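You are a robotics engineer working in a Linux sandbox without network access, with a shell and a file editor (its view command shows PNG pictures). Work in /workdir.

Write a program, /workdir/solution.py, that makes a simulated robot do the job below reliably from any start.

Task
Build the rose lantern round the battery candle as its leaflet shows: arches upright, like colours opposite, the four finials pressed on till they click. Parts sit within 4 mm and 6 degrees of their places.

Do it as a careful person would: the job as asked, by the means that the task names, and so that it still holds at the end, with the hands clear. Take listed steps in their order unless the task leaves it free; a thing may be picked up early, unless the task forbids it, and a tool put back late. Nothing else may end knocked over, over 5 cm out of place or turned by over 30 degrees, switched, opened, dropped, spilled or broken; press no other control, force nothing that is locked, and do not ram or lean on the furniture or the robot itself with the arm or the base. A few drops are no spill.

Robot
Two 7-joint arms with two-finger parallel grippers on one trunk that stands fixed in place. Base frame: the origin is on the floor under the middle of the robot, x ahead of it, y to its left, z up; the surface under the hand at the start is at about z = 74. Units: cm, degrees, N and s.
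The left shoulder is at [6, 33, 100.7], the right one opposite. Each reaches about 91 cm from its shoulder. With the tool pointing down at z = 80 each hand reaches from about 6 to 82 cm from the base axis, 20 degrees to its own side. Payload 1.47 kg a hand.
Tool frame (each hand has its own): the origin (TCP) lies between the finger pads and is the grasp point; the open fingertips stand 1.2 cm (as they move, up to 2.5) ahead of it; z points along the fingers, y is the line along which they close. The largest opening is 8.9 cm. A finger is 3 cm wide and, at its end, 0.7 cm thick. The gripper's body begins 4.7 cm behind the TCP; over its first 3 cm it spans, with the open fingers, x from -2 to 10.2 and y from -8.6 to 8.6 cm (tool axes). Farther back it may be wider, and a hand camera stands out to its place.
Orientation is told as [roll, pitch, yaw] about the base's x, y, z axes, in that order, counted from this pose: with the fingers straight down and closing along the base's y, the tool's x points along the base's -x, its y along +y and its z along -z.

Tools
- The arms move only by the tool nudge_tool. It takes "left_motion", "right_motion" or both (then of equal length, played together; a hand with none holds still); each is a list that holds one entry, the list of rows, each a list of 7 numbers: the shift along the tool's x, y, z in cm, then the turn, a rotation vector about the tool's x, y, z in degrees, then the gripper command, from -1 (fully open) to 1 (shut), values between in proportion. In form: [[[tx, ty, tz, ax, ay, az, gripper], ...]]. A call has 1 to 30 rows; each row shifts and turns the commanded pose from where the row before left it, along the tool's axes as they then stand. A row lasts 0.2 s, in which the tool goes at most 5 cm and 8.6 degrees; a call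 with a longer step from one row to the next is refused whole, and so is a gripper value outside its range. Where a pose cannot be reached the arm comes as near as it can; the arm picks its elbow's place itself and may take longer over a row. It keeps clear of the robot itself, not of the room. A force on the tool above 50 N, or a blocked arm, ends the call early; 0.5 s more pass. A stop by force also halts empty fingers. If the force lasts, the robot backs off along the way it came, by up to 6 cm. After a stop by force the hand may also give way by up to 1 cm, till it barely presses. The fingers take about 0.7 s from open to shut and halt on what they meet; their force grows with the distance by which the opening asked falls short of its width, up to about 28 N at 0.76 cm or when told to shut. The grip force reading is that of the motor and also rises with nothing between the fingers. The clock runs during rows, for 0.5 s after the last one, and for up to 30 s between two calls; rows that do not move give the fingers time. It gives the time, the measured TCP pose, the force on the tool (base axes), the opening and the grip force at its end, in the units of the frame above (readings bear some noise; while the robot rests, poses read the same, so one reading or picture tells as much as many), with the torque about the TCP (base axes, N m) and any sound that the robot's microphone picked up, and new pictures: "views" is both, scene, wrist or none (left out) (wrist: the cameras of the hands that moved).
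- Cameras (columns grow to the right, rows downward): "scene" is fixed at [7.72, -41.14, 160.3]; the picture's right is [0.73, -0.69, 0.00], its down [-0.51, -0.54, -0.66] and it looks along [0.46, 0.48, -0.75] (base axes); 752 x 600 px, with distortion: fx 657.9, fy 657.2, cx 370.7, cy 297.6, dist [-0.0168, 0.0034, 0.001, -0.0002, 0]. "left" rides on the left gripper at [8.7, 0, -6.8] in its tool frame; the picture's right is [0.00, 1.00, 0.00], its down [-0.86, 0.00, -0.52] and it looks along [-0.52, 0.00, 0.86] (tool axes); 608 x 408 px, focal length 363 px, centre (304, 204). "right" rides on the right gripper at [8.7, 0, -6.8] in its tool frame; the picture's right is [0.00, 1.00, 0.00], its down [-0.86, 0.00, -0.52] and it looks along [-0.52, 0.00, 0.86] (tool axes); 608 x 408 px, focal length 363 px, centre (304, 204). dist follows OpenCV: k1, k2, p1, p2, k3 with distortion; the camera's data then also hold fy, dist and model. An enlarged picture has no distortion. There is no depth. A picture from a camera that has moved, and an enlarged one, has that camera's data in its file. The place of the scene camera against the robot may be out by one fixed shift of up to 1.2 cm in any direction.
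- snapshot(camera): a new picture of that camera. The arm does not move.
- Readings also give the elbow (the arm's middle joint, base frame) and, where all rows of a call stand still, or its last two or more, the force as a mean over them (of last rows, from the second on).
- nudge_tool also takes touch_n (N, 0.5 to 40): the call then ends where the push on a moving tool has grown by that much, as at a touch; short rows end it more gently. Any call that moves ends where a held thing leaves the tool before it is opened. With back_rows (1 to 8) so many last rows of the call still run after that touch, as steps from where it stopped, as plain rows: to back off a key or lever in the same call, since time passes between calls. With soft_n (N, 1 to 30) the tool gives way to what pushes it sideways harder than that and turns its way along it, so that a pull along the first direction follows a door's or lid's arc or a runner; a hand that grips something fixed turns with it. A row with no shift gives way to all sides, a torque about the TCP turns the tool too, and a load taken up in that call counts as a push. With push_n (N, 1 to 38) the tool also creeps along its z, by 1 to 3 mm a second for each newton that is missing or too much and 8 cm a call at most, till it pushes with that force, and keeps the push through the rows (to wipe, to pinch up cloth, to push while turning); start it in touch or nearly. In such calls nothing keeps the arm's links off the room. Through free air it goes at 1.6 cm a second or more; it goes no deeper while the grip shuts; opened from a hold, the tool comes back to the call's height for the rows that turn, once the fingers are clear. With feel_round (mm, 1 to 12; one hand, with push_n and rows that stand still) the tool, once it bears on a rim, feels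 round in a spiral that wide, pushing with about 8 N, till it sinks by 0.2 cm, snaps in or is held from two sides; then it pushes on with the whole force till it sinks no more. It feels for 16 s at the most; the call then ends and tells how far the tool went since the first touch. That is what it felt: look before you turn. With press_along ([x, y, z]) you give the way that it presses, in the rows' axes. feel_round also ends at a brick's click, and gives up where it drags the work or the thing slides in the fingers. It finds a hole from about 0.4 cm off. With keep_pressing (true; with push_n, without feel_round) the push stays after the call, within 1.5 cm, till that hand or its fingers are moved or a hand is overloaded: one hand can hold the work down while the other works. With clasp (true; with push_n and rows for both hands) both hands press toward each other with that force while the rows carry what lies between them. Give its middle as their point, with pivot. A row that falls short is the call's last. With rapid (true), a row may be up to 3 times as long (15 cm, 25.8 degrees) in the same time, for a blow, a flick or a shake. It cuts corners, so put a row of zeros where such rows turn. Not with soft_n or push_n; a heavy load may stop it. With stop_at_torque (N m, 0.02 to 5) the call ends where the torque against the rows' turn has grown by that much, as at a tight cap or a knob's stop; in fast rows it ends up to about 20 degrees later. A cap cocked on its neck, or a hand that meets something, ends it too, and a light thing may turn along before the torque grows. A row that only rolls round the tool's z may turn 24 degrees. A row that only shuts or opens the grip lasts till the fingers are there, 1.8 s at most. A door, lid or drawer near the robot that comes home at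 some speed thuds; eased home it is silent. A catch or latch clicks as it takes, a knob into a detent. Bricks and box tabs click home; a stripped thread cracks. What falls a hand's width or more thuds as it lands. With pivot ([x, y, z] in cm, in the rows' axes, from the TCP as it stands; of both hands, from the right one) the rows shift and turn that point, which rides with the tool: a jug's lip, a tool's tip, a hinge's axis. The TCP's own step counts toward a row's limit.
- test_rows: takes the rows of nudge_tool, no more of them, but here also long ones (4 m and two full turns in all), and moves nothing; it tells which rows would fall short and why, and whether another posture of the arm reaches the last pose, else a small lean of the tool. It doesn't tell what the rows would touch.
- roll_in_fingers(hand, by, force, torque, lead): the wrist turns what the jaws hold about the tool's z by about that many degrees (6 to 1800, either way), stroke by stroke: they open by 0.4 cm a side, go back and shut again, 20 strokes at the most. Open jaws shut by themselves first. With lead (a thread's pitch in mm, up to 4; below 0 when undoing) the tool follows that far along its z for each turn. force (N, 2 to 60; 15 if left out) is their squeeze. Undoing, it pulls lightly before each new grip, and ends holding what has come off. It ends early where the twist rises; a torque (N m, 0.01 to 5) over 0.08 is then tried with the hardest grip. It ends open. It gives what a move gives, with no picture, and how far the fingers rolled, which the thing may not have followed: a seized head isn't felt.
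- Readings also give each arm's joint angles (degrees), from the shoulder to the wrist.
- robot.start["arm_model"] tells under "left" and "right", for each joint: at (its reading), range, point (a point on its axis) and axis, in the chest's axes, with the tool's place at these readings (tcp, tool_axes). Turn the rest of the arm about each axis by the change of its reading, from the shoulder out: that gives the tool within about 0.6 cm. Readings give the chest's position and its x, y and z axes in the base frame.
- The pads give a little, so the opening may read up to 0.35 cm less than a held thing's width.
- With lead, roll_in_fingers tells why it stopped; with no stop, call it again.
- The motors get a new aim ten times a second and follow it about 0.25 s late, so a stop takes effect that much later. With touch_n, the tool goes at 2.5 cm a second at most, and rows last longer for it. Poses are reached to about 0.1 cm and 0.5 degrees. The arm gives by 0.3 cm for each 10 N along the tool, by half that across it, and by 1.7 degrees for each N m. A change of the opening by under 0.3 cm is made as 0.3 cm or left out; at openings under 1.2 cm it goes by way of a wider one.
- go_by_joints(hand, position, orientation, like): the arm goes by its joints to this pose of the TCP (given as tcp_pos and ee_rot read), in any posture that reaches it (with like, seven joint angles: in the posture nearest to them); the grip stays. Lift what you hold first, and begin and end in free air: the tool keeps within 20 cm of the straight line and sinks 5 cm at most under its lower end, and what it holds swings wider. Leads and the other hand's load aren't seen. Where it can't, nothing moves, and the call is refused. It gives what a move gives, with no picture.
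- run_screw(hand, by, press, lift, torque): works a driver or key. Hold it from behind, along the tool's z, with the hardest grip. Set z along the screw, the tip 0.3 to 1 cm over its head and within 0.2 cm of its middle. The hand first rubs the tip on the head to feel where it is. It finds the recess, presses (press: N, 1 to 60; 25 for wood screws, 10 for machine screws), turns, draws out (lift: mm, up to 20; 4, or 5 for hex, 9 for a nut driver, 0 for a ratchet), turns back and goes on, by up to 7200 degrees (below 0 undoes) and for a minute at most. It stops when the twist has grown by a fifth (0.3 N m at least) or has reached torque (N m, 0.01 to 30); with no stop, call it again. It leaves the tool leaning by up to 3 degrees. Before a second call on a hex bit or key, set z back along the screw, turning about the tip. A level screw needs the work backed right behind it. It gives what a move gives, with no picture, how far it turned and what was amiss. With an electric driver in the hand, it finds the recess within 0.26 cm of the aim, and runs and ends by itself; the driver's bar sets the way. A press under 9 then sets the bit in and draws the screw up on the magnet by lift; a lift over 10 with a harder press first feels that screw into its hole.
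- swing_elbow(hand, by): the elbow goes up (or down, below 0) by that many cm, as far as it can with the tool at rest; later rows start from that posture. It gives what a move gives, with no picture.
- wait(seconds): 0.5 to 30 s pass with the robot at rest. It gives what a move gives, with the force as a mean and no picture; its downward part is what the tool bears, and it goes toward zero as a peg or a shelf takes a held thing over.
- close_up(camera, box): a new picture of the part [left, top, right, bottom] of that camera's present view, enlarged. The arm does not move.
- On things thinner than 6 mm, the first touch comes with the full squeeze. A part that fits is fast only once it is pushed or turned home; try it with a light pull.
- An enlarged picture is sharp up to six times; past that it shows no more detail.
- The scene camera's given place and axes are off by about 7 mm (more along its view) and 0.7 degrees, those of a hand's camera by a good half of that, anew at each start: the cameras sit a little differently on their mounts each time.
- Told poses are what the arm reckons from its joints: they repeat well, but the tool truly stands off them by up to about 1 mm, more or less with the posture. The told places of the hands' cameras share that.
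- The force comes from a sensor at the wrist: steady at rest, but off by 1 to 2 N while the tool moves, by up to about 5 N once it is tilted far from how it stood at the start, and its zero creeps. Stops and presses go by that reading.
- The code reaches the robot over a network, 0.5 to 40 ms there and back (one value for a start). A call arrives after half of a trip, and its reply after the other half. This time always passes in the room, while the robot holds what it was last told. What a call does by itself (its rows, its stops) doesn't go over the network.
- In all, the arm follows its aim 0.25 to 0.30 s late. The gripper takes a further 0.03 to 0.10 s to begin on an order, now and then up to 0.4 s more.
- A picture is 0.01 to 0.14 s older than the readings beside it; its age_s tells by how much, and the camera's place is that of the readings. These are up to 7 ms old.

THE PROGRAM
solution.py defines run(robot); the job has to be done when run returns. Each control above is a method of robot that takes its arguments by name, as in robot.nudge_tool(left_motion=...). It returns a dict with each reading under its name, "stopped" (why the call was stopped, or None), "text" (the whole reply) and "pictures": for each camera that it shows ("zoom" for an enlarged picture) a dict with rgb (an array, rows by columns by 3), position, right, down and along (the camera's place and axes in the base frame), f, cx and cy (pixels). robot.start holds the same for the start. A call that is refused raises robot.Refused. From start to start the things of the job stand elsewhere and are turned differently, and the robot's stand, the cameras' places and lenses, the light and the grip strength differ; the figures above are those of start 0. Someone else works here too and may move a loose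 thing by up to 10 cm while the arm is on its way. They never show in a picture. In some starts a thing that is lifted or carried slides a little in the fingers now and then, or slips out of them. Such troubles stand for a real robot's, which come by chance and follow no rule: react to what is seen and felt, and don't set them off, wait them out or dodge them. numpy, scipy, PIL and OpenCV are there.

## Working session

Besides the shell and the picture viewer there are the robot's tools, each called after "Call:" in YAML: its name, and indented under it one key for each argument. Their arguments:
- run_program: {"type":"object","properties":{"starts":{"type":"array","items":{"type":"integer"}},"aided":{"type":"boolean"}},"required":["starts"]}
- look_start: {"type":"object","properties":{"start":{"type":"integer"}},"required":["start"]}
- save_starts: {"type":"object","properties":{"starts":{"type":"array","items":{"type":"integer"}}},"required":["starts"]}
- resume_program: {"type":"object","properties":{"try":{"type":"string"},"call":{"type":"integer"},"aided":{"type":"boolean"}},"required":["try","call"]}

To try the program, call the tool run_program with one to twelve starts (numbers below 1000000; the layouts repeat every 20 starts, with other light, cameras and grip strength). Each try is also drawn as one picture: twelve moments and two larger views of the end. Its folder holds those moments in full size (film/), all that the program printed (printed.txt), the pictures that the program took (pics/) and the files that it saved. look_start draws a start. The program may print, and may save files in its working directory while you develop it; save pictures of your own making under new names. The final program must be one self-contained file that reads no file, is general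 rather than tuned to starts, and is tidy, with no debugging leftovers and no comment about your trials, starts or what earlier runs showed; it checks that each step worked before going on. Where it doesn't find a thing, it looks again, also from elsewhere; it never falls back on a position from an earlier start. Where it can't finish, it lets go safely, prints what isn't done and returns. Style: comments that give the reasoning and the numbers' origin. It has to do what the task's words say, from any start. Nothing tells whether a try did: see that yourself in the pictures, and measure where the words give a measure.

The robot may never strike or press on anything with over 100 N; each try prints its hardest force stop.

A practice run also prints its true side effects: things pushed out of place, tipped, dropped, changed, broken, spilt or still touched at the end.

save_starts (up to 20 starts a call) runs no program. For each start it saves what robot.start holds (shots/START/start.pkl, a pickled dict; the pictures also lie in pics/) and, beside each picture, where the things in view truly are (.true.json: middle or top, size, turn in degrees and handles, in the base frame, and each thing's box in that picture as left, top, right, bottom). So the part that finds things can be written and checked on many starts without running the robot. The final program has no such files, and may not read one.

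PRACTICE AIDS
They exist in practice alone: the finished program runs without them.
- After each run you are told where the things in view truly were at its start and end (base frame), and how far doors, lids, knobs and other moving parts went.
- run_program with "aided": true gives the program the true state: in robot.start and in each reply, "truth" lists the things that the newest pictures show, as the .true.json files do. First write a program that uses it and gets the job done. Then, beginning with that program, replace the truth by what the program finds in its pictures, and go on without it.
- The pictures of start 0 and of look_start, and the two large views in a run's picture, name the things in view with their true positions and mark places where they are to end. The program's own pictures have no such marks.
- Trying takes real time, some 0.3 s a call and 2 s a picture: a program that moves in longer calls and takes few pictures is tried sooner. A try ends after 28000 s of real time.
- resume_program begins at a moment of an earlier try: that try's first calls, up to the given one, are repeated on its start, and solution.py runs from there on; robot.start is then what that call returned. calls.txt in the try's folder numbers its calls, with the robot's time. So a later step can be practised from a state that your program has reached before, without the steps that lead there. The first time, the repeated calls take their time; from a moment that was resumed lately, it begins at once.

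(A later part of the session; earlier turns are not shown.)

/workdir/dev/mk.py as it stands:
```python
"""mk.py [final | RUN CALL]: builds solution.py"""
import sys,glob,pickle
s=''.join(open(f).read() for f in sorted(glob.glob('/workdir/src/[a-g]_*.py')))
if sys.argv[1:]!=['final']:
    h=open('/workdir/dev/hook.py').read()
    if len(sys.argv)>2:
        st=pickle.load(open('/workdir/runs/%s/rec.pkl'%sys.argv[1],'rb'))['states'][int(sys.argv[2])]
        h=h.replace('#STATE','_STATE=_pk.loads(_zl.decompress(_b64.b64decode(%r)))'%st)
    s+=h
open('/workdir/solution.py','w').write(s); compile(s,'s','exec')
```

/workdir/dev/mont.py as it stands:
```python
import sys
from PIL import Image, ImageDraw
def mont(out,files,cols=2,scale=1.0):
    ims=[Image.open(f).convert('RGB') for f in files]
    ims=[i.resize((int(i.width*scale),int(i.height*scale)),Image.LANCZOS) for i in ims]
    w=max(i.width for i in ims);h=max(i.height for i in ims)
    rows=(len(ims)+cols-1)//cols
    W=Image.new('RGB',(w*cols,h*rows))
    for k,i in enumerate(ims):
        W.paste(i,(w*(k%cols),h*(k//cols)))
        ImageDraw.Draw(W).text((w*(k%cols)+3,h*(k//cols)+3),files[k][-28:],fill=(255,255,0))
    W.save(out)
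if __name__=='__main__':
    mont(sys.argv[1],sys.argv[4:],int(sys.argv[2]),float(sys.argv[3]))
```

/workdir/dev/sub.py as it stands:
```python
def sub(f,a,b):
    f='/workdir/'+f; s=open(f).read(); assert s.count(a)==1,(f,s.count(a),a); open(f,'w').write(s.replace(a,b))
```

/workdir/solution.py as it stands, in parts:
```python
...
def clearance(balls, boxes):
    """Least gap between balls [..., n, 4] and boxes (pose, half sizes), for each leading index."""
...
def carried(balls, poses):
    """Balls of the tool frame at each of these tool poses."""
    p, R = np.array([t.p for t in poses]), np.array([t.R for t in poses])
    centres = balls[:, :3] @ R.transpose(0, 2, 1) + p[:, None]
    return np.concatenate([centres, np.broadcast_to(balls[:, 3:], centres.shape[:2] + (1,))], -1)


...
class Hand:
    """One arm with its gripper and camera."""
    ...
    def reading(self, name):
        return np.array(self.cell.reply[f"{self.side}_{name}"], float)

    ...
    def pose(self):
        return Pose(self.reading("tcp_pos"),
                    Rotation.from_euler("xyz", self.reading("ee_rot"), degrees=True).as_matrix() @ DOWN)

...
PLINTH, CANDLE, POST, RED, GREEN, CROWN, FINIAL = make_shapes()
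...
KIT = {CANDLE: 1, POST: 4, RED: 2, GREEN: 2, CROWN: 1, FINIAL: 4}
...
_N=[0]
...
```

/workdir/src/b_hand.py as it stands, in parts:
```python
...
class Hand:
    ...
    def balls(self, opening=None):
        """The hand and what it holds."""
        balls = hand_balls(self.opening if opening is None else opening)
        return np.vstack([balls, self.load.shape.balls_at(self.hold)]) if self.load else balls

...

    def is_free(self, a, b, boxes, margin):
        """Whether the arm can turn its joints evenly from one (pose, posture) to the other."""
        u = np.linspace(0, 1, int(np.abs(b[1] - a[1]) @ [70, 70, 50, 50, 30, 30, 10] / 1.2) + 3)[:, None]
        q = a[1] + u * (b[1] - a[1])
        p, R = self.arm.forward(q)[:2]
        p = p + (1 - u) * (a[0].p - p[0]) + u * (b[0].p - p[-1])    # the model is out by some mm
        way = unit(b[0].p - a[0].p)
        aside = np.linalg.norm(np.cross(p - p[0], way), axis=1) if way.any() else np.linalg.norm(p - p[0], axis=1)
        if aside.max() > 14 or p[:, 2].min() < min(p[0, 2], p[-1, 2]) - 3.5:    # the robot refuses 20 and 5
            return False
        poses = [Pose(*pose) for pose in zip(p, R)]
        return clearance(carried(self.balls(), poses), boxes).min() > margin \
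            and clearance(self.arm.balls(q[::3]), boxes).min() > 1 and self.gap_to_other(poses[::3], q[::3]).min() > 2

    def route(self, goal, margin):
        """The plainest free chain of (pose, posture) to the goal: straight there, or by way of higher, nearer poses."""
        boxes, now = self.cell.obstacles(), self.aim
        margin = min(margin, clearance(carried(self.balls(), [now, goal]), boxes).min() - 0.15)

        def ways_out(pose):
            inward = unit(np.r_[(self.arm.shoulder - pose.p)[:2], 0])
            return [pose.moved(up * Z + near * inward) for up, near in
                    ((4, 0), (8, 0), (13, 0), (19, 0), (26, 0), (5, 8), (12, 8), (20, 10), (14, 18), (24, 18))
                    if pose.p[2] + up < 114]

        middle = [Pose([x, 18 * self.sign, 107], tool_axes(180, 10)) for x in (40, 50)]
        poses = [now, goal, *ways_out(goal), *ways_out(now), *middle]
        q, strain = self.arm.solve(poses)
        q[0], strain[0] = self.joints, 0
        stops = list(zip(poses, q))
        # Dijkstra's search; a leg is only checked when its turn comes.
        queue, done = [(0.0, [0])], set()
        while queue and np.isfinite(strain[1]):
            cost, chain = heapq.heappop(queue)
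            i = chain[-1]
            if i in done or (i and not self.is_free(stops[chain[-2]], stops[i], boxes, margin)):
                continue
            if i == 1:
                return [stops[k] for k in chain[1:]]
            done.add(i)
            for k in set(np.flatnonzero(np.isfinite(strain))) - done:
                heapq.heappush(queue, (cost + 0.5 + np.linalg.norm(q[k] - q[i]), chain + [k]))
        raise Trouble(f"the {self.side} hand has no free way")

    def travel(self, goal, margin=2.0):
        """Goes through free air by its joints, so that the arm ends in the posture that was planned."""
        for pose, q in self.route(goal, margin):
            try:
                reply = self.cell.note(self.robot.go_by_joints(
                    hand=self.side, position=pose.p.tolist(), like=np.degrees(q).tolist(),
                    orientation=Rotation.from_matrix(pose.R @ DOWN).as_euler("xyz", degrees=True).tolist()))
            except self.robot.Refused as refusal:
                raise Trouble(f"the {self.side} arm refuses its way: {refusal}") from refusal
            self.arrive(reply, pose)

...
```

Call:
run_program:
  starts: [4]

```text
start 4: the program ran to its end; ended at 240 s after 153 calls; force stops 0; side effects: none; picture: runs/015_start4/film.png
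truly, at the start (base frame, cm): lantern plinth middle [66.9, 2.3, 75.2], turned -157.0 degrees; grooved post middle [55.0, 17.0, 81.3], turned -90.0 degrees; red window panel middle [55.2, 27.0, 79.5], turned -90.0 degrees; grooved post middle [60.0, 17.0, 81.3], turned -90.0 degrees; green window panel middle [60.2, 27.0, 79.5], turned -90.0 degrees; grooved post middle [65.0, 17.0, 81.3], turned -90.0 degrees; red window panel middle [65.2, 27.0, 79.5], turned -90.0 degrees; grooved post middle [70.0, 17.0, 81.3], turned -90.0 degrees; green window panel middle [70.2, 27.0, 79.5], turned -90.0 degrees; lantern crown middle [67.0, -16.8, 75.6], turned -90.0 degrees; battery candle middle [67.0, -27.5, 76.3], turned -90.0 degrees; finial middle [39.7, -8.8, 74.8], turned 85.0 degrees; finial middle [57.6, -22.7, 75.2], turned -13.0 degrees; finial middle [52.3, -25.2, 75.2], turned 0.0 degrees; finial middle [56.4, -13.5, 75.2], turned -54.0 degrees; lantern parts tray middle [63.0, -20.3, 74.6], turned -90.0 degrees
truly, at the end (base frame, cm): lantern plinth middle [66.9, 2.2, 75.2], turned -156.0 degrees; grooved post middle [64.6, -3.7, 81.5], turned -157.0 degrees; red window panel middle [60.1, 21.0, 80.9], turned -83.0 degrees; grooved post middle [72.8, -0.1, 81.5], turned -156.0 degrees; green window panel middle [60.3, 27.0, 79.5], turned -90.0 degrees; grooved post middle [69.2, 8.2, 81.5], turned -67.0 degrees; red window panel middle [65.2, 27.0, 79.5], turned -90.0 degrees; grooved post middle [61.0, 4.6, 81.5], turned -157.0 degrees; green window panel middle [70.2, 27.0, 79.5], turned -90.0 degrees; lantern crown middle [67.0, -16.8, 75.6], turned -90.0 degrees; battery candle middle [67.0, 2.3, 77.8], turned -156.0 degrees; finial middle [39.7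, -8.8, 74.8], turned 85.0 degrees; finial middle [57.6, -22.7, 75.2], turned -13.0 degrees; finial middle [52.3, -25.2, 75.2], turned 0.0 degrees; finial middle [56.4, -13.5, 75.2], turned -54.0 degrees; panel rack middle [62.5, 23.0, 75.0], turned -90.0 degrees
 post 88 [-0.01 -0.   -0.  ] [-0.1 -0.1  0. ]
   [120] at [-0.    0.03  2.13] rot [-0.2 -0.1 -0. ] F [ 0.2 -0.2 -0.2] w 1.6
   [123] nudge_tool stopped in row 14 (left hand): TOUCH 
   [123] at [ 0.07 -0.06  0.1 ] rot [ 0.2  0.3 -0. ] F [-0.3  0.3  0.1] w 1.6
   [126] fit plinth 94/50/82/91 [-0.01 -0.01 -0.01] [-0.1 -0.   0. ] | post 96 [-0.03  0.03 -0.01] [-0.   0.2 -0.1]
   mounted post share 0.97 [-0.01  0.01 -0.01] [-0.   0.1 -0.1]
== [126] t=194.6 add post
   pick right post(59.9,17.0,74.6|0) tool yaw -90 tilt 14
   [131] fit post 90 [ 0.08  0.25 -0.01] [-0.  -0.2  1. ]
   [137] fit plinth 90/54/77/95/33 [ 0.14 -0.2  -0.02] [-0.   0.1  0.1] | post 87 [-0.02 -0.04 -0.04] [ 0.   0.4 -0.1]
   [138] at [-0.04 -0.05  2.11] rot [ 0.2 -0.3  0.1] F [0.  0.2 0. ] w 1.6
   [141] nudge_tool stopped in row 15 (right hand): TOUCH 
   [141] at [-0.02 -0.02 -0.03] rot [-0.2  0.   0.1] F [ 0.  -0.1  1. ] w 1.6
   [144] fit plinth 94/79/84/96/84 [-0.    0.   -0.06] [-0.   0.2  0.1] | post 94 [ 0.01  0.02 -0.04] [ 0.  -0.1 -0.1]
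   mounted post share 0.95 [0.   0.03 0.04] [-0.   0.1 -0.2]
== [144] t=225.3 add red panel
   pick left red panel(54.9,27.1,74.6|89) tool yaw 89 tilt 0
   [148] fit red panel 95 [ 0.04 -0.03  0.  ] [ 2.4 -0.  -0.1]
   [153] go_by_joints stopped (left hand): the held thing left the tool; the commanded pose is now the measured one {'heard': 'thud'}
   [153] trouble in travel: the red panel slipped out of the fingers
Traceback (most recent call last):
  File "solution.py", line 1565, in run
    try: _run(_Rec(robot))
         ~~~~^^^^^^^^^^^^^
  File "solution.py", line 1481, in run
    job.add(shape)
    ~~~~~~~^^^^^^^
  File "solution.py", line 1527, in g
    try: r=f(s,*a,**k)
           ~^^^^^^^^^^
  File "solution.py", line 1463, in add
    self.mount(hand)
    ~~~~~~~~~~^^^^^^
  File "solution.py", line 1527, in g
    try: r=f(s,*a,**k)
           ~^^^^^^^^^^
  File "solution.py", line 1361, in mount
    hand.travel((self.plinth.pose @ seat @ hand.hold.inverse()).moved(self.hover(shape) * Z))
    ~~~~~~~~~~~^^^^^^^^^^^^^^^^^^^^^^^^^^^^^^^^^^^^^^^^^^^^^^^^^^^^^^^^^^^^^^^^^^^^^^^^^^^^^^
  File "solution.py", line 1527, in g
    try: r=f(s,*a,**k)
           ~^^^^^^^^^^
  File "solution.py", line 364, in travel
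    self.arrive(reply, pose)
    ~~~~~~~~~~~^^^^^^^^^^^^^
  File "solution.py", line 281, in arrive
    raise Dropped(f"the {part.name} slipped out of the fingers")
<run_path>.Dropped: the red panel slipped out of the fingers

cpu 20 s
```

```bash
cd /workdir && cut -c1-170 runs/015_start4/printed.txt | head -50; tail -8 runs/015_start4/calls.txt; ls runs/015_start4/film
```

```text
   [19] found plinth(66.8,2.4,76.4|23) post(59.9,17.1,74.6|0) post(70.0,17.1,74.6|0) post(65.0,17.2,74.6|0) post(54.9,17.1,74.6|0) red panel(64.9,27.1,74.7|-269) red pane
   [33] fit plinth 98 [-0.01  0.01 -0.  ] [ 0.  -0.  -0.1]
   mount right [0.5  0.33 0.32] [0.17 0.36 0.  ] [66.99  2.24 76.4 ]
   [49] fit plinth 97 [ 0.01  0.01 -0.  ] [ 0.  -0.1 -0. ]
   mount left [0.07 0.05 0.16] [ 0.05 -0.04 -0.05] [66.72  2.31 76.4 ]
   [49] found plinth(66.7,2.3,76.4|23) post(59.9,17.0,74.6|0) post(64.9,17.1,74.5|0) post(69.9,17.1,74.5|0) post(55.1,17.5,74.6|-1) red panel(64.9,27.1,74.6|-269) red pan
== [49] t=67.5 add candle
   pick right candle(67.0,-27.6,74.3|0) tool yaw -90 tilt 0
   [53] fit candle 85 [-0.1   0.09 -0.02] [0.  0.1 0. ]
   [58] fit plinth 96 [ 0.24 -0.15 -0.01] [-0.  0. -0.] | candle 61 [-0.09 -0.03  0.05] [-0.2  0.   0. ]
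   [58] fit plinth 96 [ 0.21 -0.11 -0.02] [-0.   0.  -0.1] | candle 55 [-0.4   0.01  0.42] [-0.4 -3.5  0. ]
   [60] fit plinth 96 [ 0.03 -0.01  0.02] [-0.  0. -0.] | candle 64 [-0.02 -0.02  0.01] [-0.2 -0.   0. ]
   [60] fit plinth 96 [0.02 0.03 0.02] [-0.  0. -0.] | candle 62 [-0.33  0.01  0.36] [-1.3 -0.6 -0. ]
   [61] at [-0.06 -0.03  0.97] rot [0.2 0.1 0.1] F [-0.1  0.  -0.1] w 3.77
   [64] nudge_tool stopped in row 15 (right hand): TOUCH 
   [64] at [ 0.04 -0.   -0.09] rot [-0.5 -0.   0.2] F [-0.2  0.2  0.3] w 3.77
   [67] fit plinth 96 [-0.07  0.01 -0.02] [-0. -0. -0.] | candle 94 [-0.05  0.01 -0.08] [ 0.1 -0.   0. ]
   mounted candle share 0.94 [-0.12  0.03 -0.06] [ 0.1 -0.   0. ]
== [67] t=97.4 add post
   pick left post(69.9,17.1,74.5|0) tool yaw -180 tilt 0
   [72] fit post 96 [0.06 0.12 0.  ] [-0.1  0.   0.4]
   [77] fit plinth 85/94 [-0.14  0.14  0.02] [0.1 0.1 0.6] | post 82 [0.04 0.01 0.06] [-0.  -0.6  0. ]
   [77] fit plinth 87/94 [-0.14  0.12  0.01] [0.  0.1 0.6] | post 93 [-0.22  0.01  0.35] [-0.1  0.4  0. ]
   [79] fit plinth 88/94 [ 0.07  0.07 -0.02] [0.1 0.1 0. ] | post 92 [-0.02 -0.   -0.01] [ 0.1 -0.1 -0. ]
   [80] at [0.06 0.03 2.16] rot [-0.1 -0.   0.2] F [-0.1  0.  -0.1] w 1.6
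   [81] nudge_tool stopped in row 15 (left hand): TOUCH 
   [81] at [ 0.05 -0.02  1.51] rot [-0.   0.1  0.1] F [-0.4 -0.4  0.3] w 1.6
   [85] fit plinth 67/81 [-0.05 -0.15  0.03] [ 0.1  0.1 -0.4] | post 70 [-0.06  0.01  0.07] [ 0.  -0.8 -0.1]
   [85] fit plinth 76/95 [-0.03 -0.03 -0.01] [ 0.1  0.1 -0.2] | post 93 [ 0.24  0.01 -0.12] [ 0.2 -0.8 -0.1]
   [86] at [-0.02 -0.07  2.14] rot [ 0.3 -0.3 -0.2] F [-0.3 -0.1 -0.1] w 1.6
   [89] nudge_tool stopped in row 13 (left hand): TOUCH 
   [89] at [ 0.   -0.07 -0.  ] rot [-0.1 -0.1 -0.1] F [-0.4  0.   0.2] w 1.6
   [92] fit plinth 92/94 [ 0.03 -0.06  0.01] [0.1 0.1 0.5] | post 96 [-0.02  0.01 -0.01] [-0.   0.2 -0.2]
   mounted post share 0.97 [ 0.07  0.   -0.03] [-0.1  0.2 -0.6]
== [92] t=138.5 add post
   pick left post(64.9,17.1,74.5|0) tool yaw -179 tilt 0
   [96] fit post 96 [ 0.06  0.04 -0.  ] [-0.1 -0.  -0.1]
   [101] fit plinth 97/33/50 [-0.23 -0.08 -0.03] [ 0.1 -0.1 -0.4] | post 90 [-0.02 -0.04 -0.02] [-0.2 -0.2  0. ]
   [102] at [-0.01  0.03  2.11] rot [ 0.3  0.1 -0.1] F [-0.1  0.1  0. ] w 1.6
   [105] nudge_tool stopped in row 14 (left hand): TOUCH 
   [105] at [0.   0.01 0.04] rot [-0.1 -0.2 -0.1] F [-0.2  0.   0.5] w 1.6
   [108] fit plinth 98/40/73 [ 0.07 -0.03 -0.02] [-0.  -0.  -0.1] | post 96 [-0.06  0.02  0.02] [-0.1  0.2 -0. ]
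   mounted post share 0.97 [ 0.01 -0.02  0.04] [-0.1  0.2  0.1]
== [108] t=165.7 add post
   pick left post(55.1,17.5,74.6|-1) tool yaw -181 tilt 0
   [111] fit post 95 [ 0.33  0.51 -0.  ] [-0.  -0.1  0.8]
   [113] fit post 95 [0.04 0.04 0.  ] [-0.1  0.   0.2]
   [119] fit plinth 97/61/60/94 [ 0.1   0.17 -0.03] [-0.1 -0.   0. ] | post 88 [-0.01 -0.   -0.  ] [-0.1 -0.1  0. ]
   [120] at [-0.    0.03  2.13] rot [-0.2 -0.1 -0. ] F [ 0.2 -0.2 -0.2] w 1.6
   [123] nudge_tool stopped in row 14 (left hand): TOUCH 
146 229.4 s nudge_tool
147 232.0 s go_by_joints
148 232.1 s close_up
149 234.9 s nudge_tool
150 235.8 s nudge_tool
151 237.6 s nudge_tool
152 239.1 s go_by_joints
153 240.5 s go_by_joints
00_0s.png
01_19s.png
02_38s.png
03_56s.png
04_73s.png
05_91s.png
06_103s.png
07_126s.png
08_152s.png
09_187s.png
10_209s.png
11_240s.png
```

View /workdir/runs/015_start4/film.png

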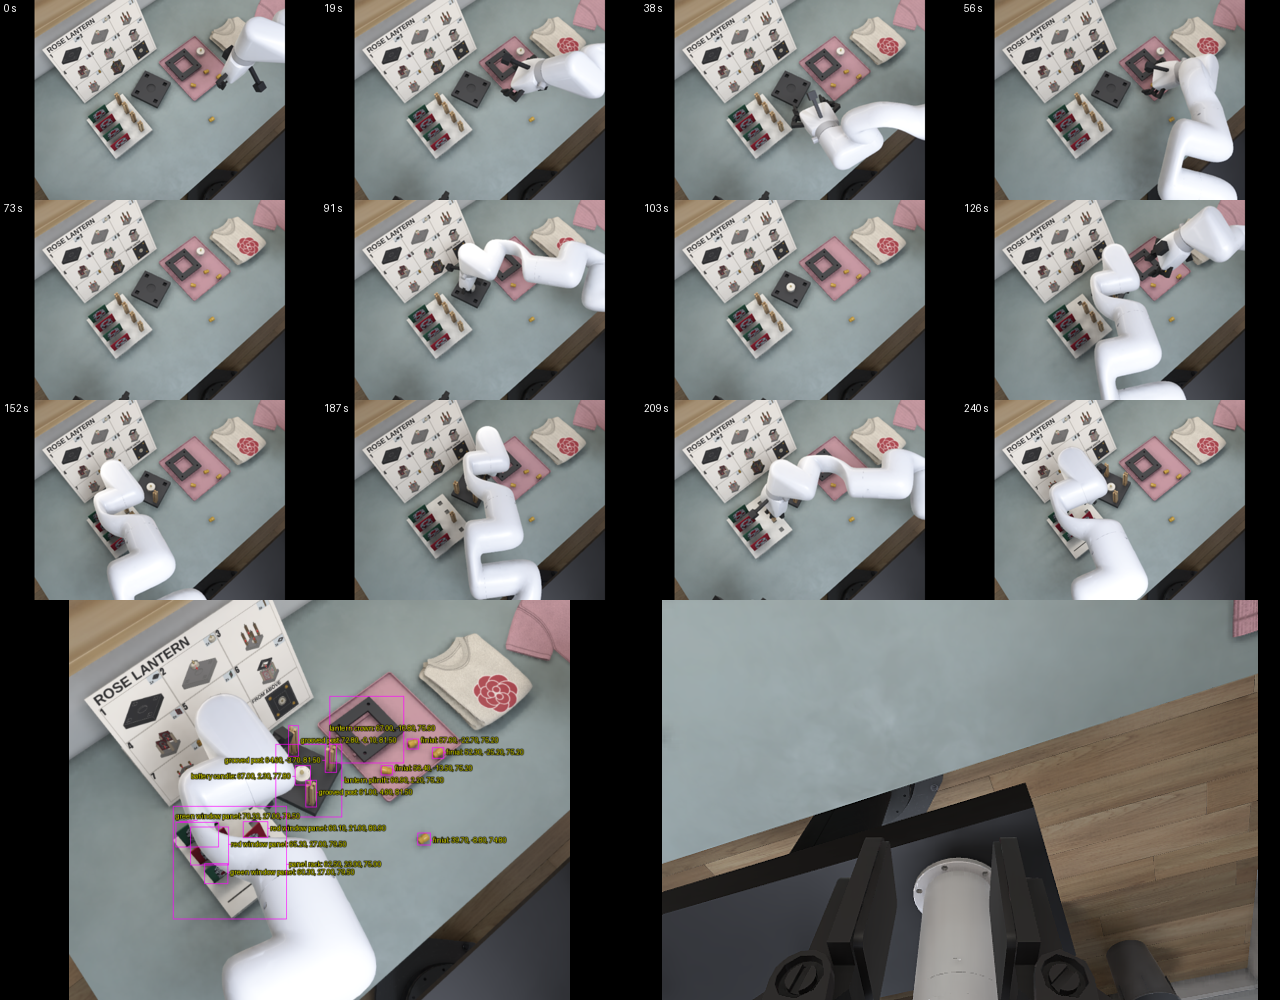

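```bash
cd /workdir && python dev/mk.py 015_start4 144 && cat >> solution.py <<'EOF'

_arr=Hand.arrive
def _a(s,reply,goal,*a):
    print('   [%d]'%_N[0],s.side,s.pose.p.round(1),'yaw %d'%s.pose.yaw,'w',s.opening,'grip',s.reading('finger_force'),'F',s.reading('ft_force'),reply['stopped'])
    if s.load: s.robot.snapshot(camera='scene'); s.robot.snapshot(camera=s.side)
    return _arr(s,reply,goal,*a)
Hand.arrive=_a
KIT.update({GREEN:0,CROWN:0,FINIAL:0,RED:1})
EOF
```

```text
(no output)
```

Call:
resume_program:
  try: "015_start4"
  call: 144

```text
start 4: the program ran to its end; ended at 241 s after 15 calls; force stops 0; side effects: none; picture: runs/016_start4/film.png
truly, at the start (base frame, cm): lantern plinth middle [66.9, 2.3, 75.2], turned -157.0 degrees; grooved post middle [55.0, 17.0, 81.3], turned -90.0 degrees; red window panel middle [55.2, 27.0, 79.5], turned -90.0 degrees; grooved post middle [60.0, 17.0, 81.3], turned -90.0 degrees; green window panel middle [60.2, 27.0, 79.5], turned -90.0 degrees; grooved post middle [65.0, 17.0, 81.3], turned -90.0 degrees; red window panel middle [65.2, 27.0, 79.5], turned -90.0 degrees; grooved post middle [70.0, 17.0, 81.3], turned -90.0 degrees; green window panel middle [70.2, 27.0, 79.5], turned -90.0 degrees; lantern crown middle [67.0, -16.8, 75.6], turned -90.0 degrees; battery candle middle [67.0, -27.5, 76.3], turned -90.0 degrees; finial middle [39.7, -8.8, 74.8], turned 85.0 degrees; finial middle [57.6, -22.7, 75.2], turned -13.0 degrees; finial middle [52.3, -25.2, 75.2], turned 0.0 degrees; finial middle [56.4, -13.5, 75.2], turned -54.0 degrees; lantern parts tray middle [63.0, -20.3, 74.6], turned -90.0 degrees
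truly, at the end (base frame, cm): lantern plinth middle [66.9, 2.2, 75.2], turned -156.0 degrees; grooved post middle [64.6, -3.7, 81.5], turned -157.0 degrees; red window panel middle [60.2, 20.8, 80.9], turned -84.0 degrees; green window panel middle [60.3, 27.0, 79.5], turned -90.0 degrees; grooved post middle [69.2, 8.2, 81.5], turned -67.0 degrees; red window panel middle [65.2, 27.0, 79.5], turned -90.0 degrees; grooved post middle [61.0, 4.6, 81.5], turned -157.0 degrees; green window panel middle [70.2, 27.0, 79.5], turned -90.0 degrees; lantern crown middle [67.0, -16.8, 75.6], turned -90.0 degrees; battery candle middle [67.0, 2.3, 77.8], turned -156.0 degrees; finial middle [39.7, -8.8, 74.8], turned 85.0 degrees; finial middle [57.6, -22.7, 75.2], turned -13.0 degrees; finial middle [52.3, -25.2, 75.2], turned 0.0 degrees; finial middle [56.4, -13.5, 75.2], turned -54.0 degrees; panel rack middle [62.5, 23.0, 75.0], turned -90.0 degrees; lantern leaflet middle [90.7, 8.2, 87.3], turned -88.0 degrees
== [144] t=225.3 add red panel
   pick left red panel(54.9,27.1,74.6|89) tool yaw 89 tilt 0
   [145] right [ 33. -42. 104.] yaw -199 w 3.21 grip 0.0 F [-0.1  0.5  0. ] None
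   [147] left [55.4 27.  88.6] yaw 89 w 1.81 grip 0.1 F [ 0.3 -0.6 -0.6] None
   [148] fit red panel 92 [-0.14  0.03 -0.  ] [ 1.4  0.  -1.2]
   [149] left [55.2 26.9 84.6] yaw 88 w 1.81 grip 0.1 F [ 0.3 -0.2 -0.4] None
   [151] left [55.2 26.8 87.1] yaw 89 w 0.2 grip 24.8 F [ 0.3  0.  -0.6] None
   [154] left [55.3 26.8 95.3] yaw 89 w 0.2 grip 23.9 F [-0.3 -0.4 -0.3] None
   [157] go_by_joints stopped (left hand): the held thing left the tool; the commanded pose is now the measured one 
   [157] left [61.8 13.5 97.8] yaw -258 w 0.0 grip 21.8 F [-0.5 -4.3 -1.8] stopped (left hand): the held thing left the tool; the commanded pose is now the measured one
   [159] trouble in travel: the red panel slipped out of the fingers
Traceback (most recent call last):
  File "solution.py", line 1565, in run
    try: _run(_Rec(robot))
         ~~~~^^^^^^^^^^^^^
  File "solution.py", line 1481, in run
    job.add(shape)
    ~~~~~~~^^^^^^^
  File "solution.py", line 1527, in g
    try: r=f(s,*a,**k)
           ~^^^^^^^^^^
  File "solution.py", line 1463, in add
    self.mount(hand)
    ~~~~~~~~~~^^^^^^
  File "solution.py", line 1527, in g
    try: r=f(s,*a,**k)
           ~^^^^^^^^^^
  File "solution.py", line 1361, in mount
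    hand.travel((self.plinth.pose @ seat @ hand.hold.inverse()).moved(self.hover(shape) * Z))
    ~~~~~~~~~~~^^^^^^^^^^^^^^^^^^^^^^^^^^^^^^^^^^^^^^^^^^^^^^^^^^^^^^^^^^^^^^^^^^^^^^^^^^^^^^
  File "solution.py", line 1527, in g
    try: r=f(s,*a,**k)
           ~^^^^^^^^^^
  File "solution.py", line 364, in travel
    self.arrive(reply, pose)
    ~~~~~~~~~~~^^^^^^^^^^^^^
  File "solution.py", line 1575, in _a
    return _arr(s,reply,goal,*a)
  File "solution.py", line 281, in arrive
    raise Dropped(f"the {part.name} slipped out of the fingers")
<run_path>.Dropped: the red panel slipped out of the fingers

cpu 2 s
```

```bash
cd /workdir && ls runs/016_start4/pics; python dev/mont.py tmp/a.png 3 0.8 $(ls runs/016_start4/pics/*.png | grep -v /000_ | tail -6)
```

```text
173_zoom.json
173_zoom.png
177_zoom.json
177_zoom.png
182_scene.json
182_scene.png
183_left.json
183_left.png
185_scene.json
185_scene.png
186_left.json
186_left.png
188_scene.json
188_scene.png
189_left.json
189_left.png
```

View /workdir/tmp/a.png

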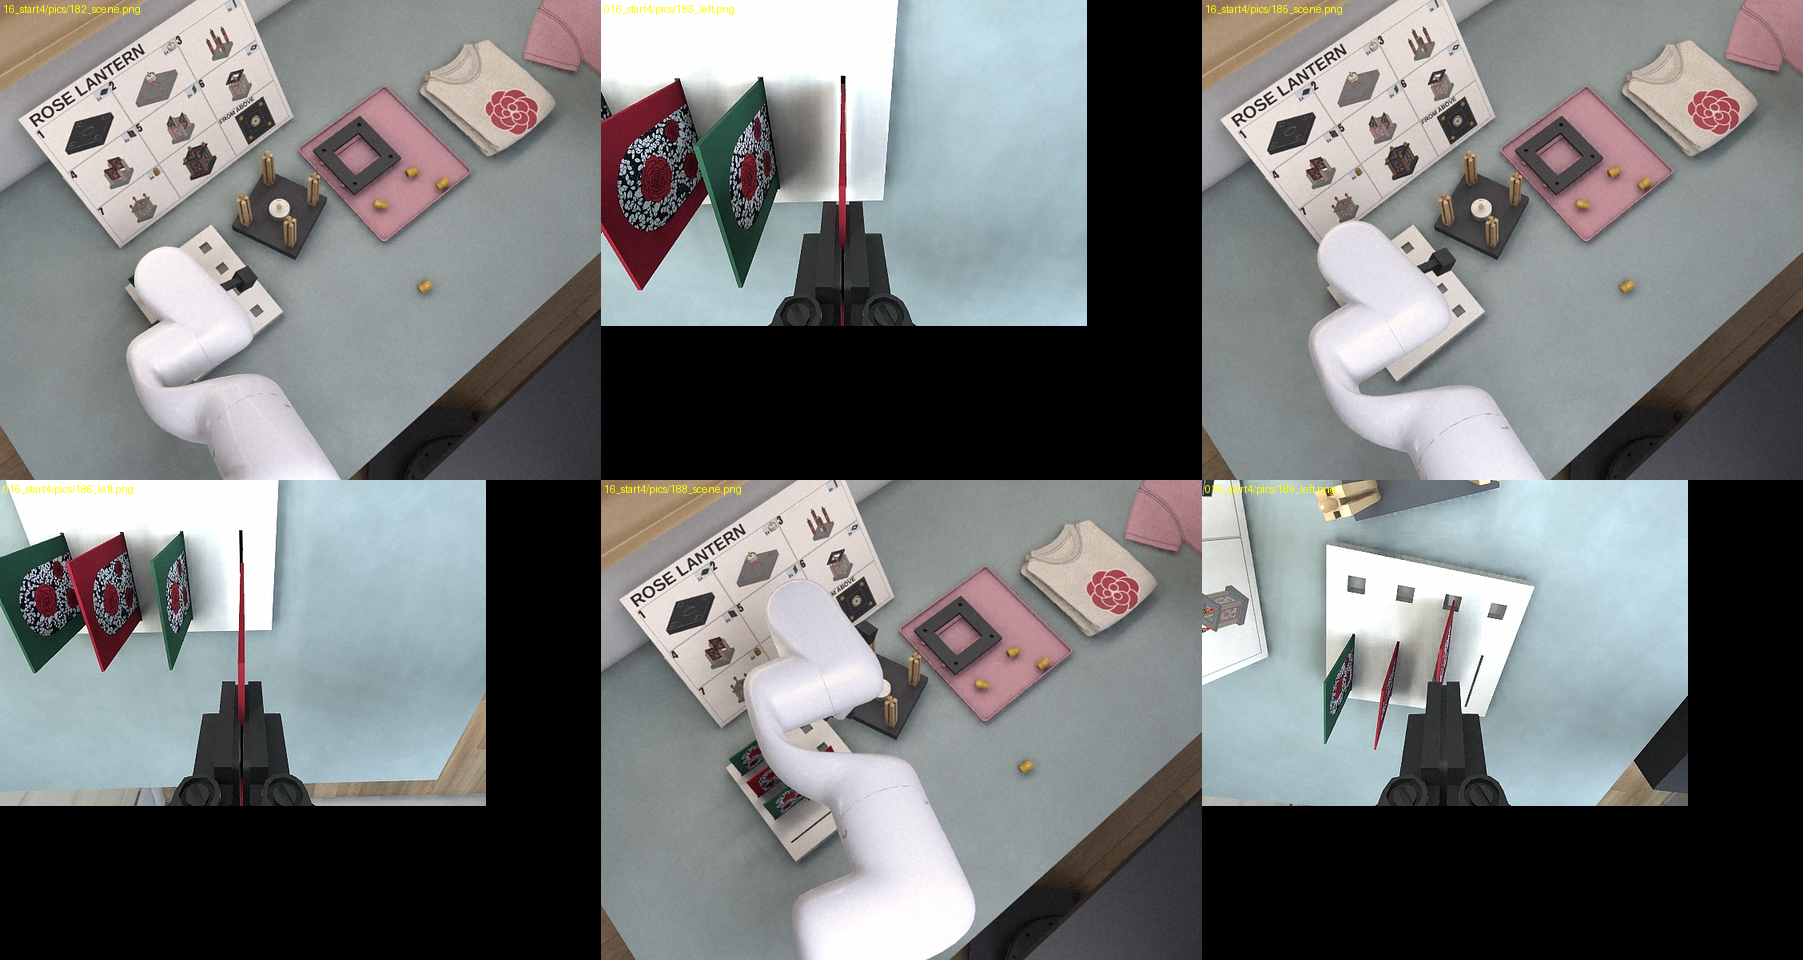

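```bash
cd /workdir && python - <<'EOF'
import sys; sys.path.insert(0,'dev')
from sub import sub
sub('src/b_hand.py','''    def is_free(self, a, b, boxes, margin):''','''    def is_free(self, a, b, boxes, margin_at):''')
sub('src/b_hand.py','''        return clearance(carried(self.balls(), poses), boxes).min() > margin \\''','''        return (clearance(carried(self.balls(), poses), boxes) > margin_at(p)).all() \\''')
sub('src/b_hand.py','''    def route(self, goal, margin):''','''    def route(self, goal):''')
sub('src/b_hand.py','''        margin = min(margin, clearance(carried(self.balls(), [now, goal]), boxes).min() - 0.15)

''','''        ends = clearance(carried(self.balls(), [now, goal]), boxes)

        def margin_at(p):
            """3 cm of air all round; less only near an end that has less."""
            away = np.linalg.norm(p[:, None] - [now.p, goal.p], axis=2)
            return np.minimum((ends - 0.2 + 0.25 * np.maximum(away - 3, 0)).min(1), 3)

''')
sub('src/b_hand.py','boxes, margin)):','boxes, margin_at)):')
sub('src/b_hand.py','def travel(self, goal, margin=2.0):','def travel(self, goal):')
sub('src/b_hand.py','self.route(goal, margin)','self.route(goal)')
EOF
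python dev/mk.py 015_start4 144 && cat >> solution.py <<'EOF'

_arr=Hand.arrive
def _a(s,reply,goal,*a):
    if s.load: print('   [%d]'%_N[0],s.side,s.pose.p.round(1),'yaw %d'%s.pose.yaw,'w',s.opening,'grip',s.reading('finger_force'),'F',s.reading('ft_force'))
    return _arr(s,reply,goal,*a)
Hand.arrive=_a
KIT.update({GREEN:0,CROWN:0,FINIAL:0,RED:1})
EOF
```

```text
(no output)
```

Call:
resume_program:
  try: "015_start4"
  call: 144

```text
start 4: the program ran to its end; ended at 273 s after 23 calls; force stops 0; side effects: none; picture: runs/017_start4/film.png
truly, at the start (base frame, cm): lantern plinth middle [66.9, 2.3, 75.2], turned -157.0 degrees; grooved post middle [55.0, 17.0, 81.3], turned -90.0 degrees; red window panel middle [55.2, 27.0, 79.5], turned -90.0 degrees; grooved post middle [60.0, 17.0, 81.3], turned -90.0 degrees; green window panel middle [60.2, 27.0, 79.5], turned -90.0 degrees; grooved post middle [65.0, 17.0, 81.3], turned -90.0 degrees; red window panel middle [65.2, 27.0, 79.5], turned -90.0 degrees; grooved post middle [70.0, 17.0, 81.3], turned -90.0 degrees; green window panel middle [70.2, 27.0, 79.5], turned -90.0 degrees; lantern crown middle [67.0, -16.8, 75.6], turned -90.0 degrees; battery candle middle [67.0, -27.5, 76.3], turned -90.0 degrees; finial middle [39.7, -8.8, 74.8], turned 85.0 degrees; finial middle [57.6, -22.7, 75.2], turned -13.0 degrees; finial middle [52.3, -25.2, 75.2], turned 0.0 degrees; finial middle [56.4, -13.5, 75.2], turned -54.0 degrees; lantern parts tray middle [63.0, -20.3, 74.6], turned -90.0 degrees
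truly, at the end (base frame, cm): lantern plinth middle [66.9, 2.2, 75.2], turned -156.0 degrees; grooved post middle [64.6, -3.7, 81.5], turned -156.0 degrees; red window panel middle [62.8, 0.4, 81.3], turned -67.0 degrees; grooved post middle [72.8, -0.1, 81.5], turned -156.0 degrees; green window panel middle [60.2, 27.0, 79.5], turned -90.0 degrees; grooved post middle [69.2, 8.2, 81.5], turned -67.0 degrees; red window panel middle [65.2, 27.0, 79.5], turned -90.0 degrees; grooved post middle [61.0, 4.6, 81.5], turned -157.0 degrees; green window panel middle [70.2, 27.0, 79.5], turned -90.0 degrees; lantern crown middle [67.0, -16.8, 75.6], turned -90.0 degrees; battery candle middle [67.0, 2.3, 77.8], turned -156.0 degrees; finial middle [39.7, -8.8, 74.8], turned 85.0 degrees; finial middle [57.6, -22.7, 75.2], turned -13.0 degrees; finial middle [52.3, -25.2, 75.2], turned 0.0 degrees; finial middle [56.4, -13.5, 75.2], turned -54.0 degrees; folded cream t-shirt middle [60.5, -45.4, 77.1], turned -89.0 degrees
== [144] t=225.3 add red panel
   pick left red panel(54.9,27.1,74.6|89) tool yaw 89 tilt 0
   [148] fit red panel 95 [ 0.04  0.   -0.  ] [ 2.4 -0.  -0.1]
   [151] left [55.2 27.1 87.1] yaw -269 w 0.2 grip 23.9 F [ 0.1 -0.2 -0.2]
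   [152] left [ 56.    4.5 103.5] yaw -246 w 0.2 grip 24.3 F [ 0.2 -0.5 -0.8]
   [153] left [62.9  0.5 98.6] yaw -246 w 0.2 grip 24.4 F [ 0.4 -0.2 -0.7]
   [156] fit plinth 94/83/93/93/91/96 [-0.1   0.18 -0.02] [-0.1 -0.  -0.2] | red panel 89 [ 0.07 -0.   -0.02] [ 0.1 -0.2 -0.1]
   [157] left [62.6  0.6 96.9] yaw -246 w 0.2 grip 24.4 F [ 0.1 -0.4 -0.4]
   [157] at [-0.08  0.   10.54] rot [ 0.2  0.2 -0.1] F [ 0.1 -0.4 -0.4] w 0.2
   [158] left [62.6  0.6 95.8] yaw -246 w 0.2 grip 24.2 F [ 0.2 -0.3 -0.4]
   [159] left [62.6  0.5 86.8] yaw -246 w 0.2 grip 23.9 F [-0.1 -0.4 -0.5]
   [160] left [62.6  0.5 86.6] yaw -246 w 0.2 grip 23.9 F [ 0.4 -0.2 -0.4]
   [161] nudge_tool stopped in row 15 (left hand): TOUCH 
   [161] left [62.6  0.5 86.4] yaw -246 w 0.2 grip 24.0 F [0.1 0.1 0.7]
   [161] at [ 0.   -0.09  0.05] rot [-0.  -0.1 -0.1] F [0.1 0.1 0.7] w 0.2
   [164] fit plinth 96/58/91/96/94/95 [-0.02  0.02 -0.03] [-0.  -0.  -0.1] | red panel 84 [0.   0.05 0.  ] [ 0.1 -0.  -0.1]
   mounted red panel share 0.85 [-0.03  0.03  0.03] [ 0.1 -0.  -0. ]
cpu 3 s
```

```bash
cd /workdir && python dev/mk.py 015_start4 144
```

```text
(no output)
```

Call:
resume_program:
  try: "015_start4"
  call: 144

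```text
start 4: the program ran to its end; ended at 412 s after 96 calls; force stops 0; side effects: lamp frame is still touched; picture: runs/018_start4/film.png
truly, at the start (base frame, cm): lantern plinth middle [66.9, 2.3, 75.2], turned -157.0 degrees; grooved post middle [55.0, 17.0, 81.3], turned -90.0 degrees; red window panel middle [55.2, 27.0, 79.5], turned -90.0 degrees; grooved post middle [60.0, 17.0, 81.3], turned -90.0 degrees; green window panel middle [60.2, 27.0, 79.5], turned -90.0 degrees; grooved post middle [65.0, 17.0, 81.3], turned -90.0 degrees; red window panel middle [65.2, 27.0, 79.5], turned -90.0 degrees; grooved post middle [70.0, 17.0, 81.3], turned -90.0 degrees; green window panel middle [70.2, 27.0, 79.5], turned -90.0 degrees; lantern crown middle [67.0, -16.8, 75.6], turned -90.0 degrees; battery candle middle [67.0, -27.5, 76.3], turned -90.0 degrees; finial middle [39.7, -8.8, 74.8], turned 85.0 degrees; finial middle [57.6, -22.7, 75.2], turned -13.0 degrees; finial middle [52.3, -25.2, 75.2], turned 0.0 degrees; finial middle [56.4, -13.5, 75.2], turned -54.0 degrees; lantern parts tray middle [63.0, -20.3, 74.6], turned -90.0 degrees
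truly, at the end (base frame, cm): lantern plinth middle [66.9, 2.2, 75.2], turned -156.0 degrees; grooved post middle [64.6, -3.7, 81.5], turned -156.0 degrees; red window panel middle [62.8, 0.4, 81.3], turned -66.0 degrees; grooved post middle [72.8, -0.1, 81.5], turned -156.0 degrees; green window panel middle [65.2, 6.4, 81.3], turned 24.0 degrees; grooved post middle [69.3, 8.2, 81.5], turned -66.0 degrees; red window panel middle [71.1, 4.1, 81.3], turned -66.0 degrees; grooved post middle [61.0, 4.6, 81.5], turned -157.0 degrees; green window panel middle [68.7, -1.9, 81.3], turned 23.0 degrees; lantern crown middle [66.7, 2.4, 89.4], turned -66.0 degrees; battery candle middle [67.0, 2.3, 77.8], turned -156.0 degrees; finial middle [39.7, -8.8, 74.8], turned 85.0 degrees; finial middle [57.6, -22.7, 75.2], turned -13.0 degrees; finial middle [52.3, -25.2, 75.2], turned 0.0 degrees; finial middle [56.4, -13.5, 75.2], turned -54.0 degrees; lantern leaflet middle [90.7, 8.2, 87.3], turned -88.0 degrees
92 [-0.07 -0.02  0.04] [-0.   0.1  0.1]
   [203] at [-0.04  0.05 10.44] rot [-0.1  0.3 -0.1] F [ 0.   0.  -0.1] w 0.2
   [207] nudge_tool stopped in row 14 (left hand): TOUCH 
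   [207] at [0.11 0.03 0.  ] rot [ 0.2  0.2 -0.2] F [0.1 0.1 0.3] w 0.2
   [210] fit plinth 94/50/87/95/94/95/82/77 [-0.1   0.04  0.  ] [0.1 0.1 0.2] | green panel 92 [0.   0.01 0.03] [-0.1 -0.   0.2]
   mounted green panel share 0.92 [-0.12  0.04  0.02] [0.  0.1 0.1]
== [210] t=350.7 add green panel
   pick left green panel(69.9,27.1,74.7|89) tool yaw 89 tilt 17
   [214] fit green panel 93 [0.   0.01 0.  ] [ 1.2 -0.  -0.2]
   [222] fit plinth 85/88/81/90/85/93/40/70/85 [ 0.04 -0.   -0.1 ] [ 0.  -0.2  0.1] | green panel 85 [ 0.05 -0.01  0.02] [-0.   0.3 -0.1]
   [223] at [ 0.03  0.01 10.54] rot [0.2 0.2 0.1] F [ 0.2 -0.1  0. ] w 0.2
   [227] at [ 0.01 -0.01  0.03] rot [-0.3 -0.1 -0.4] F [-0.3  0.2  5.8] w 0.2
   [230] fit plinth 91/65/47/84/87/89/18/92/88 [ 0.    0.03 -0.04] [ 0.1 -0.1  0. ] | green panel 92 [0.   0.   0.02] [-0.1  0.  -0.4]
   mounted green panel share 0.93 [0.01 0.04 0.06] [ 0.  -0.  -0.5]
== [230] t=395.9 add crown
   pick right crown(66.9,-16.8,75.2|0) tool yaw -180 tilt 15
   [234] fit crown 63 [-0.17  0.03 -0.  ] [ 0.  -0.  -0.1]
   [240] fit plinth 74/32/42/0/0/0/73/0/60/0 [ 0.14 -0.19 -0.03] [ 0.  0. -0.] | crown 79 [-0.   -0.07 -0.01] [ 1.3 -0.1  0.3]
   [240] fit plinth 76/37/35/0/0/0/73/0/58/0 [ 0.14 -0.17 -0.03] [0. 0. 0.] | crown 79 [-0.17 -0.06  0.53] [0.2 1.  0.1]
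   [240] trouble in mount: the lantern isn't where it was seen
Traceback (most recent call last):
  File "solution.py", line 1570, in run
    try: _run(_Rec(robot))
         ~~~~^^^^^^^^^^^^^
  File "solution.py", line 1486, in run
    job.add(shape)
    ~~~~~~~^^^^^^^
  File "solution.py", line 1532, in g
    try: r=f(s,*a,**k)
           ~^^^^^^^^^^
  File "solution.py", line 1468, in add
    self.mount(hand)
    ~~~~~~~~~~^^^^^^
  File "solution.py", line 1532, in g
    try: r=f(s,*a,**k)
           ~^^^^^^^^^^
  File "solution.py", line 1368, in mount
    goal = self.line_up(hand, seat, shape in PANELS or attempt > 0)
  File "solution.py", line 1325, in line_up
    self.measure(hand, [h.look(points) for h in (hand, hand.other)[:1 + watched]])
    ~~~~~~~~~~~~^^^^^^^^^^^^^^^^^^^^^^^^^^^^^^^^^^^^^^^^^^^^^^^^^^^^^^^^^^^^^^^^^^
  File "solution.py", line 1311, in measure
    raise Trouble("the lantern isn't where it was seen")
<run_path>.Trouble: the lantern isn't where it was seen

cpu 12 s
```

```bash
cd /workdir && cut -c1-170 runs/018_start4/printed.txt | head -24; python dev/rep.py 018_start4 156 222 234 240
```

```text
== [144] t=225.3 add red panel
   pick left red panel(54.9,27.1,74.6|89) tool yaw 89 tilt 0
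   [148] fit red panel 94 [-0.2   0.01  0.  ] [ 2.2  0.  -0.5]
   [156] fit plinth 96/78/95/94/92/91 [-0.11  0.08  0.01] [ 0.  -0.  -0.2] | red panel 93 [-0.14  0.01 -0.01] [0.1 0.  0.1]
   [157] at [-0.08 -0.03 10.59] rot [ 0.   0.1 -0. ] F [ 0.1 -0.1 -0.5] w 0.2
   [161] nudge_tool stopped in row 13 (left hand): TOUCH 
   [161] at [ 0.   -0.06  0.03] rot [ 0.   0.1 -0. ] F [-0.1 -0.4  0.6] w 0.2
   [164] fit plinth 96/58/90/96/95/93 [ 0.    0.07 -0.02] [-0.1 -0.1 -0. ] | red panel 92 [ 0.    0.01 -0.01] [-0.1 -0.   0.1]
   mounted red panel share 0.92 [-0.07  0.01  0.02] [-0.  -0.1  0.2]
== [164] t=265.7 add red panel
   pick left red panel(64.9,27.1,74.6|-269) tool yaw -269 tilt 17
   [168] fit red panel 93 [ 0.02 -0.03  0.  ] [ 1.1 -0.  -0.1]
   [176] fit plinth 83/84/85/85/79/86/64 [ 0.01  0.05 -0.23] [-0.  -0.   0.4] | red panel 89 [0.05 0.01 0.01] [ 0.   0.  -0.1]
   [179] fit plinth 93/63/86/90/85/87/94 [-0.05 -0.03 -0.03] [-0.  -0.  -0.2] | red panel 94 [ 0.04  0.01 -0.09] [ 0.1 -0.1  0.1]
   [180] at [-0.01  0.03 10.45] rot [-0.2 -0.1  0.3] F [-0.1 -0.1 -0.1] w 0.2
   [184] nudge_tool stopped in row 16 (left hand): TOUCH 
   [184] at [0.03 0.01 0.03] rot [ 0.2 -0.1  0.1] F [ 0.  -0.2  0.6] w 0.2
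   [187] fit plinth 96/60/84/88/88/76/90 [-0.03  0.02  0.03] [-0.1 -0.1 -0.1] | red panel 86 [-0.   -0.01  0.  ] [0.1 0.  0.1]
   mounted red panel share 0.86 [-0.01 -0.04 -0.04] [ 0.1 -0.1  0.2]
== [187] t=309.0 add green panel
   pick left green panel(59.9,27.1,74.6|89) tool yaw 89 tilt 0
   [191] fit green panel 93 [0.1  0.33 0.  ] [ 0.1 -0.  -0.3]
   [199] fit plinth 85/93/81/89/88/79/62/93 [-0.02 -0.09 -0.09] [-0.  -0.1 -0. ] | green panel 72 [ 0.12 -0.01  0.02] [ 0.  -0.2 -0.1]
   [199] fit plinth 77/93/82/82/71/68/62/74 [ 0.1  -0.09 -0.02] [ 0.1  0.2 -0.2] | green panel 87 [ 0.38 -0.02  0.37] [ 0.1 -0.5  0.2]
[156] plinth 96/78/95/94/92/91 [-0.11  0.08  0.01] [ 0.  -0.  -0.2] | red panel 93 [-0.14  0.01 -0.01] [0.1 0.  0.1]
[222] plinth 85/88/81/90/85/93/40/70/85 [ 0.04 -0.   -0.1 ] [ 0.  -0.2  0.1] | green panel 85 [ 0.05 -0.01  0.02] [-0.   0.3 -0.1]
[234] crown 63 [-0.17  0.03 -0.  ] [ 0.  -0.  -0.1]
[240] plinth 74/32/42/0/0/0/73/0/60/0 [ 0.14 -0.19 -0.03] [ 0.  0. -0.] | crown 79 [-0.   -0.07 -0.01] [ 1.3 -0.1  0.3]
[240] plinth 76/37/35/0/0/0/73/0/58/0 [ 0.14 -0.17 -0.03] [0. 0. 0.] | crown 79 [-0.17 -0.06  0.53] [0.2 1.  0.1]
```

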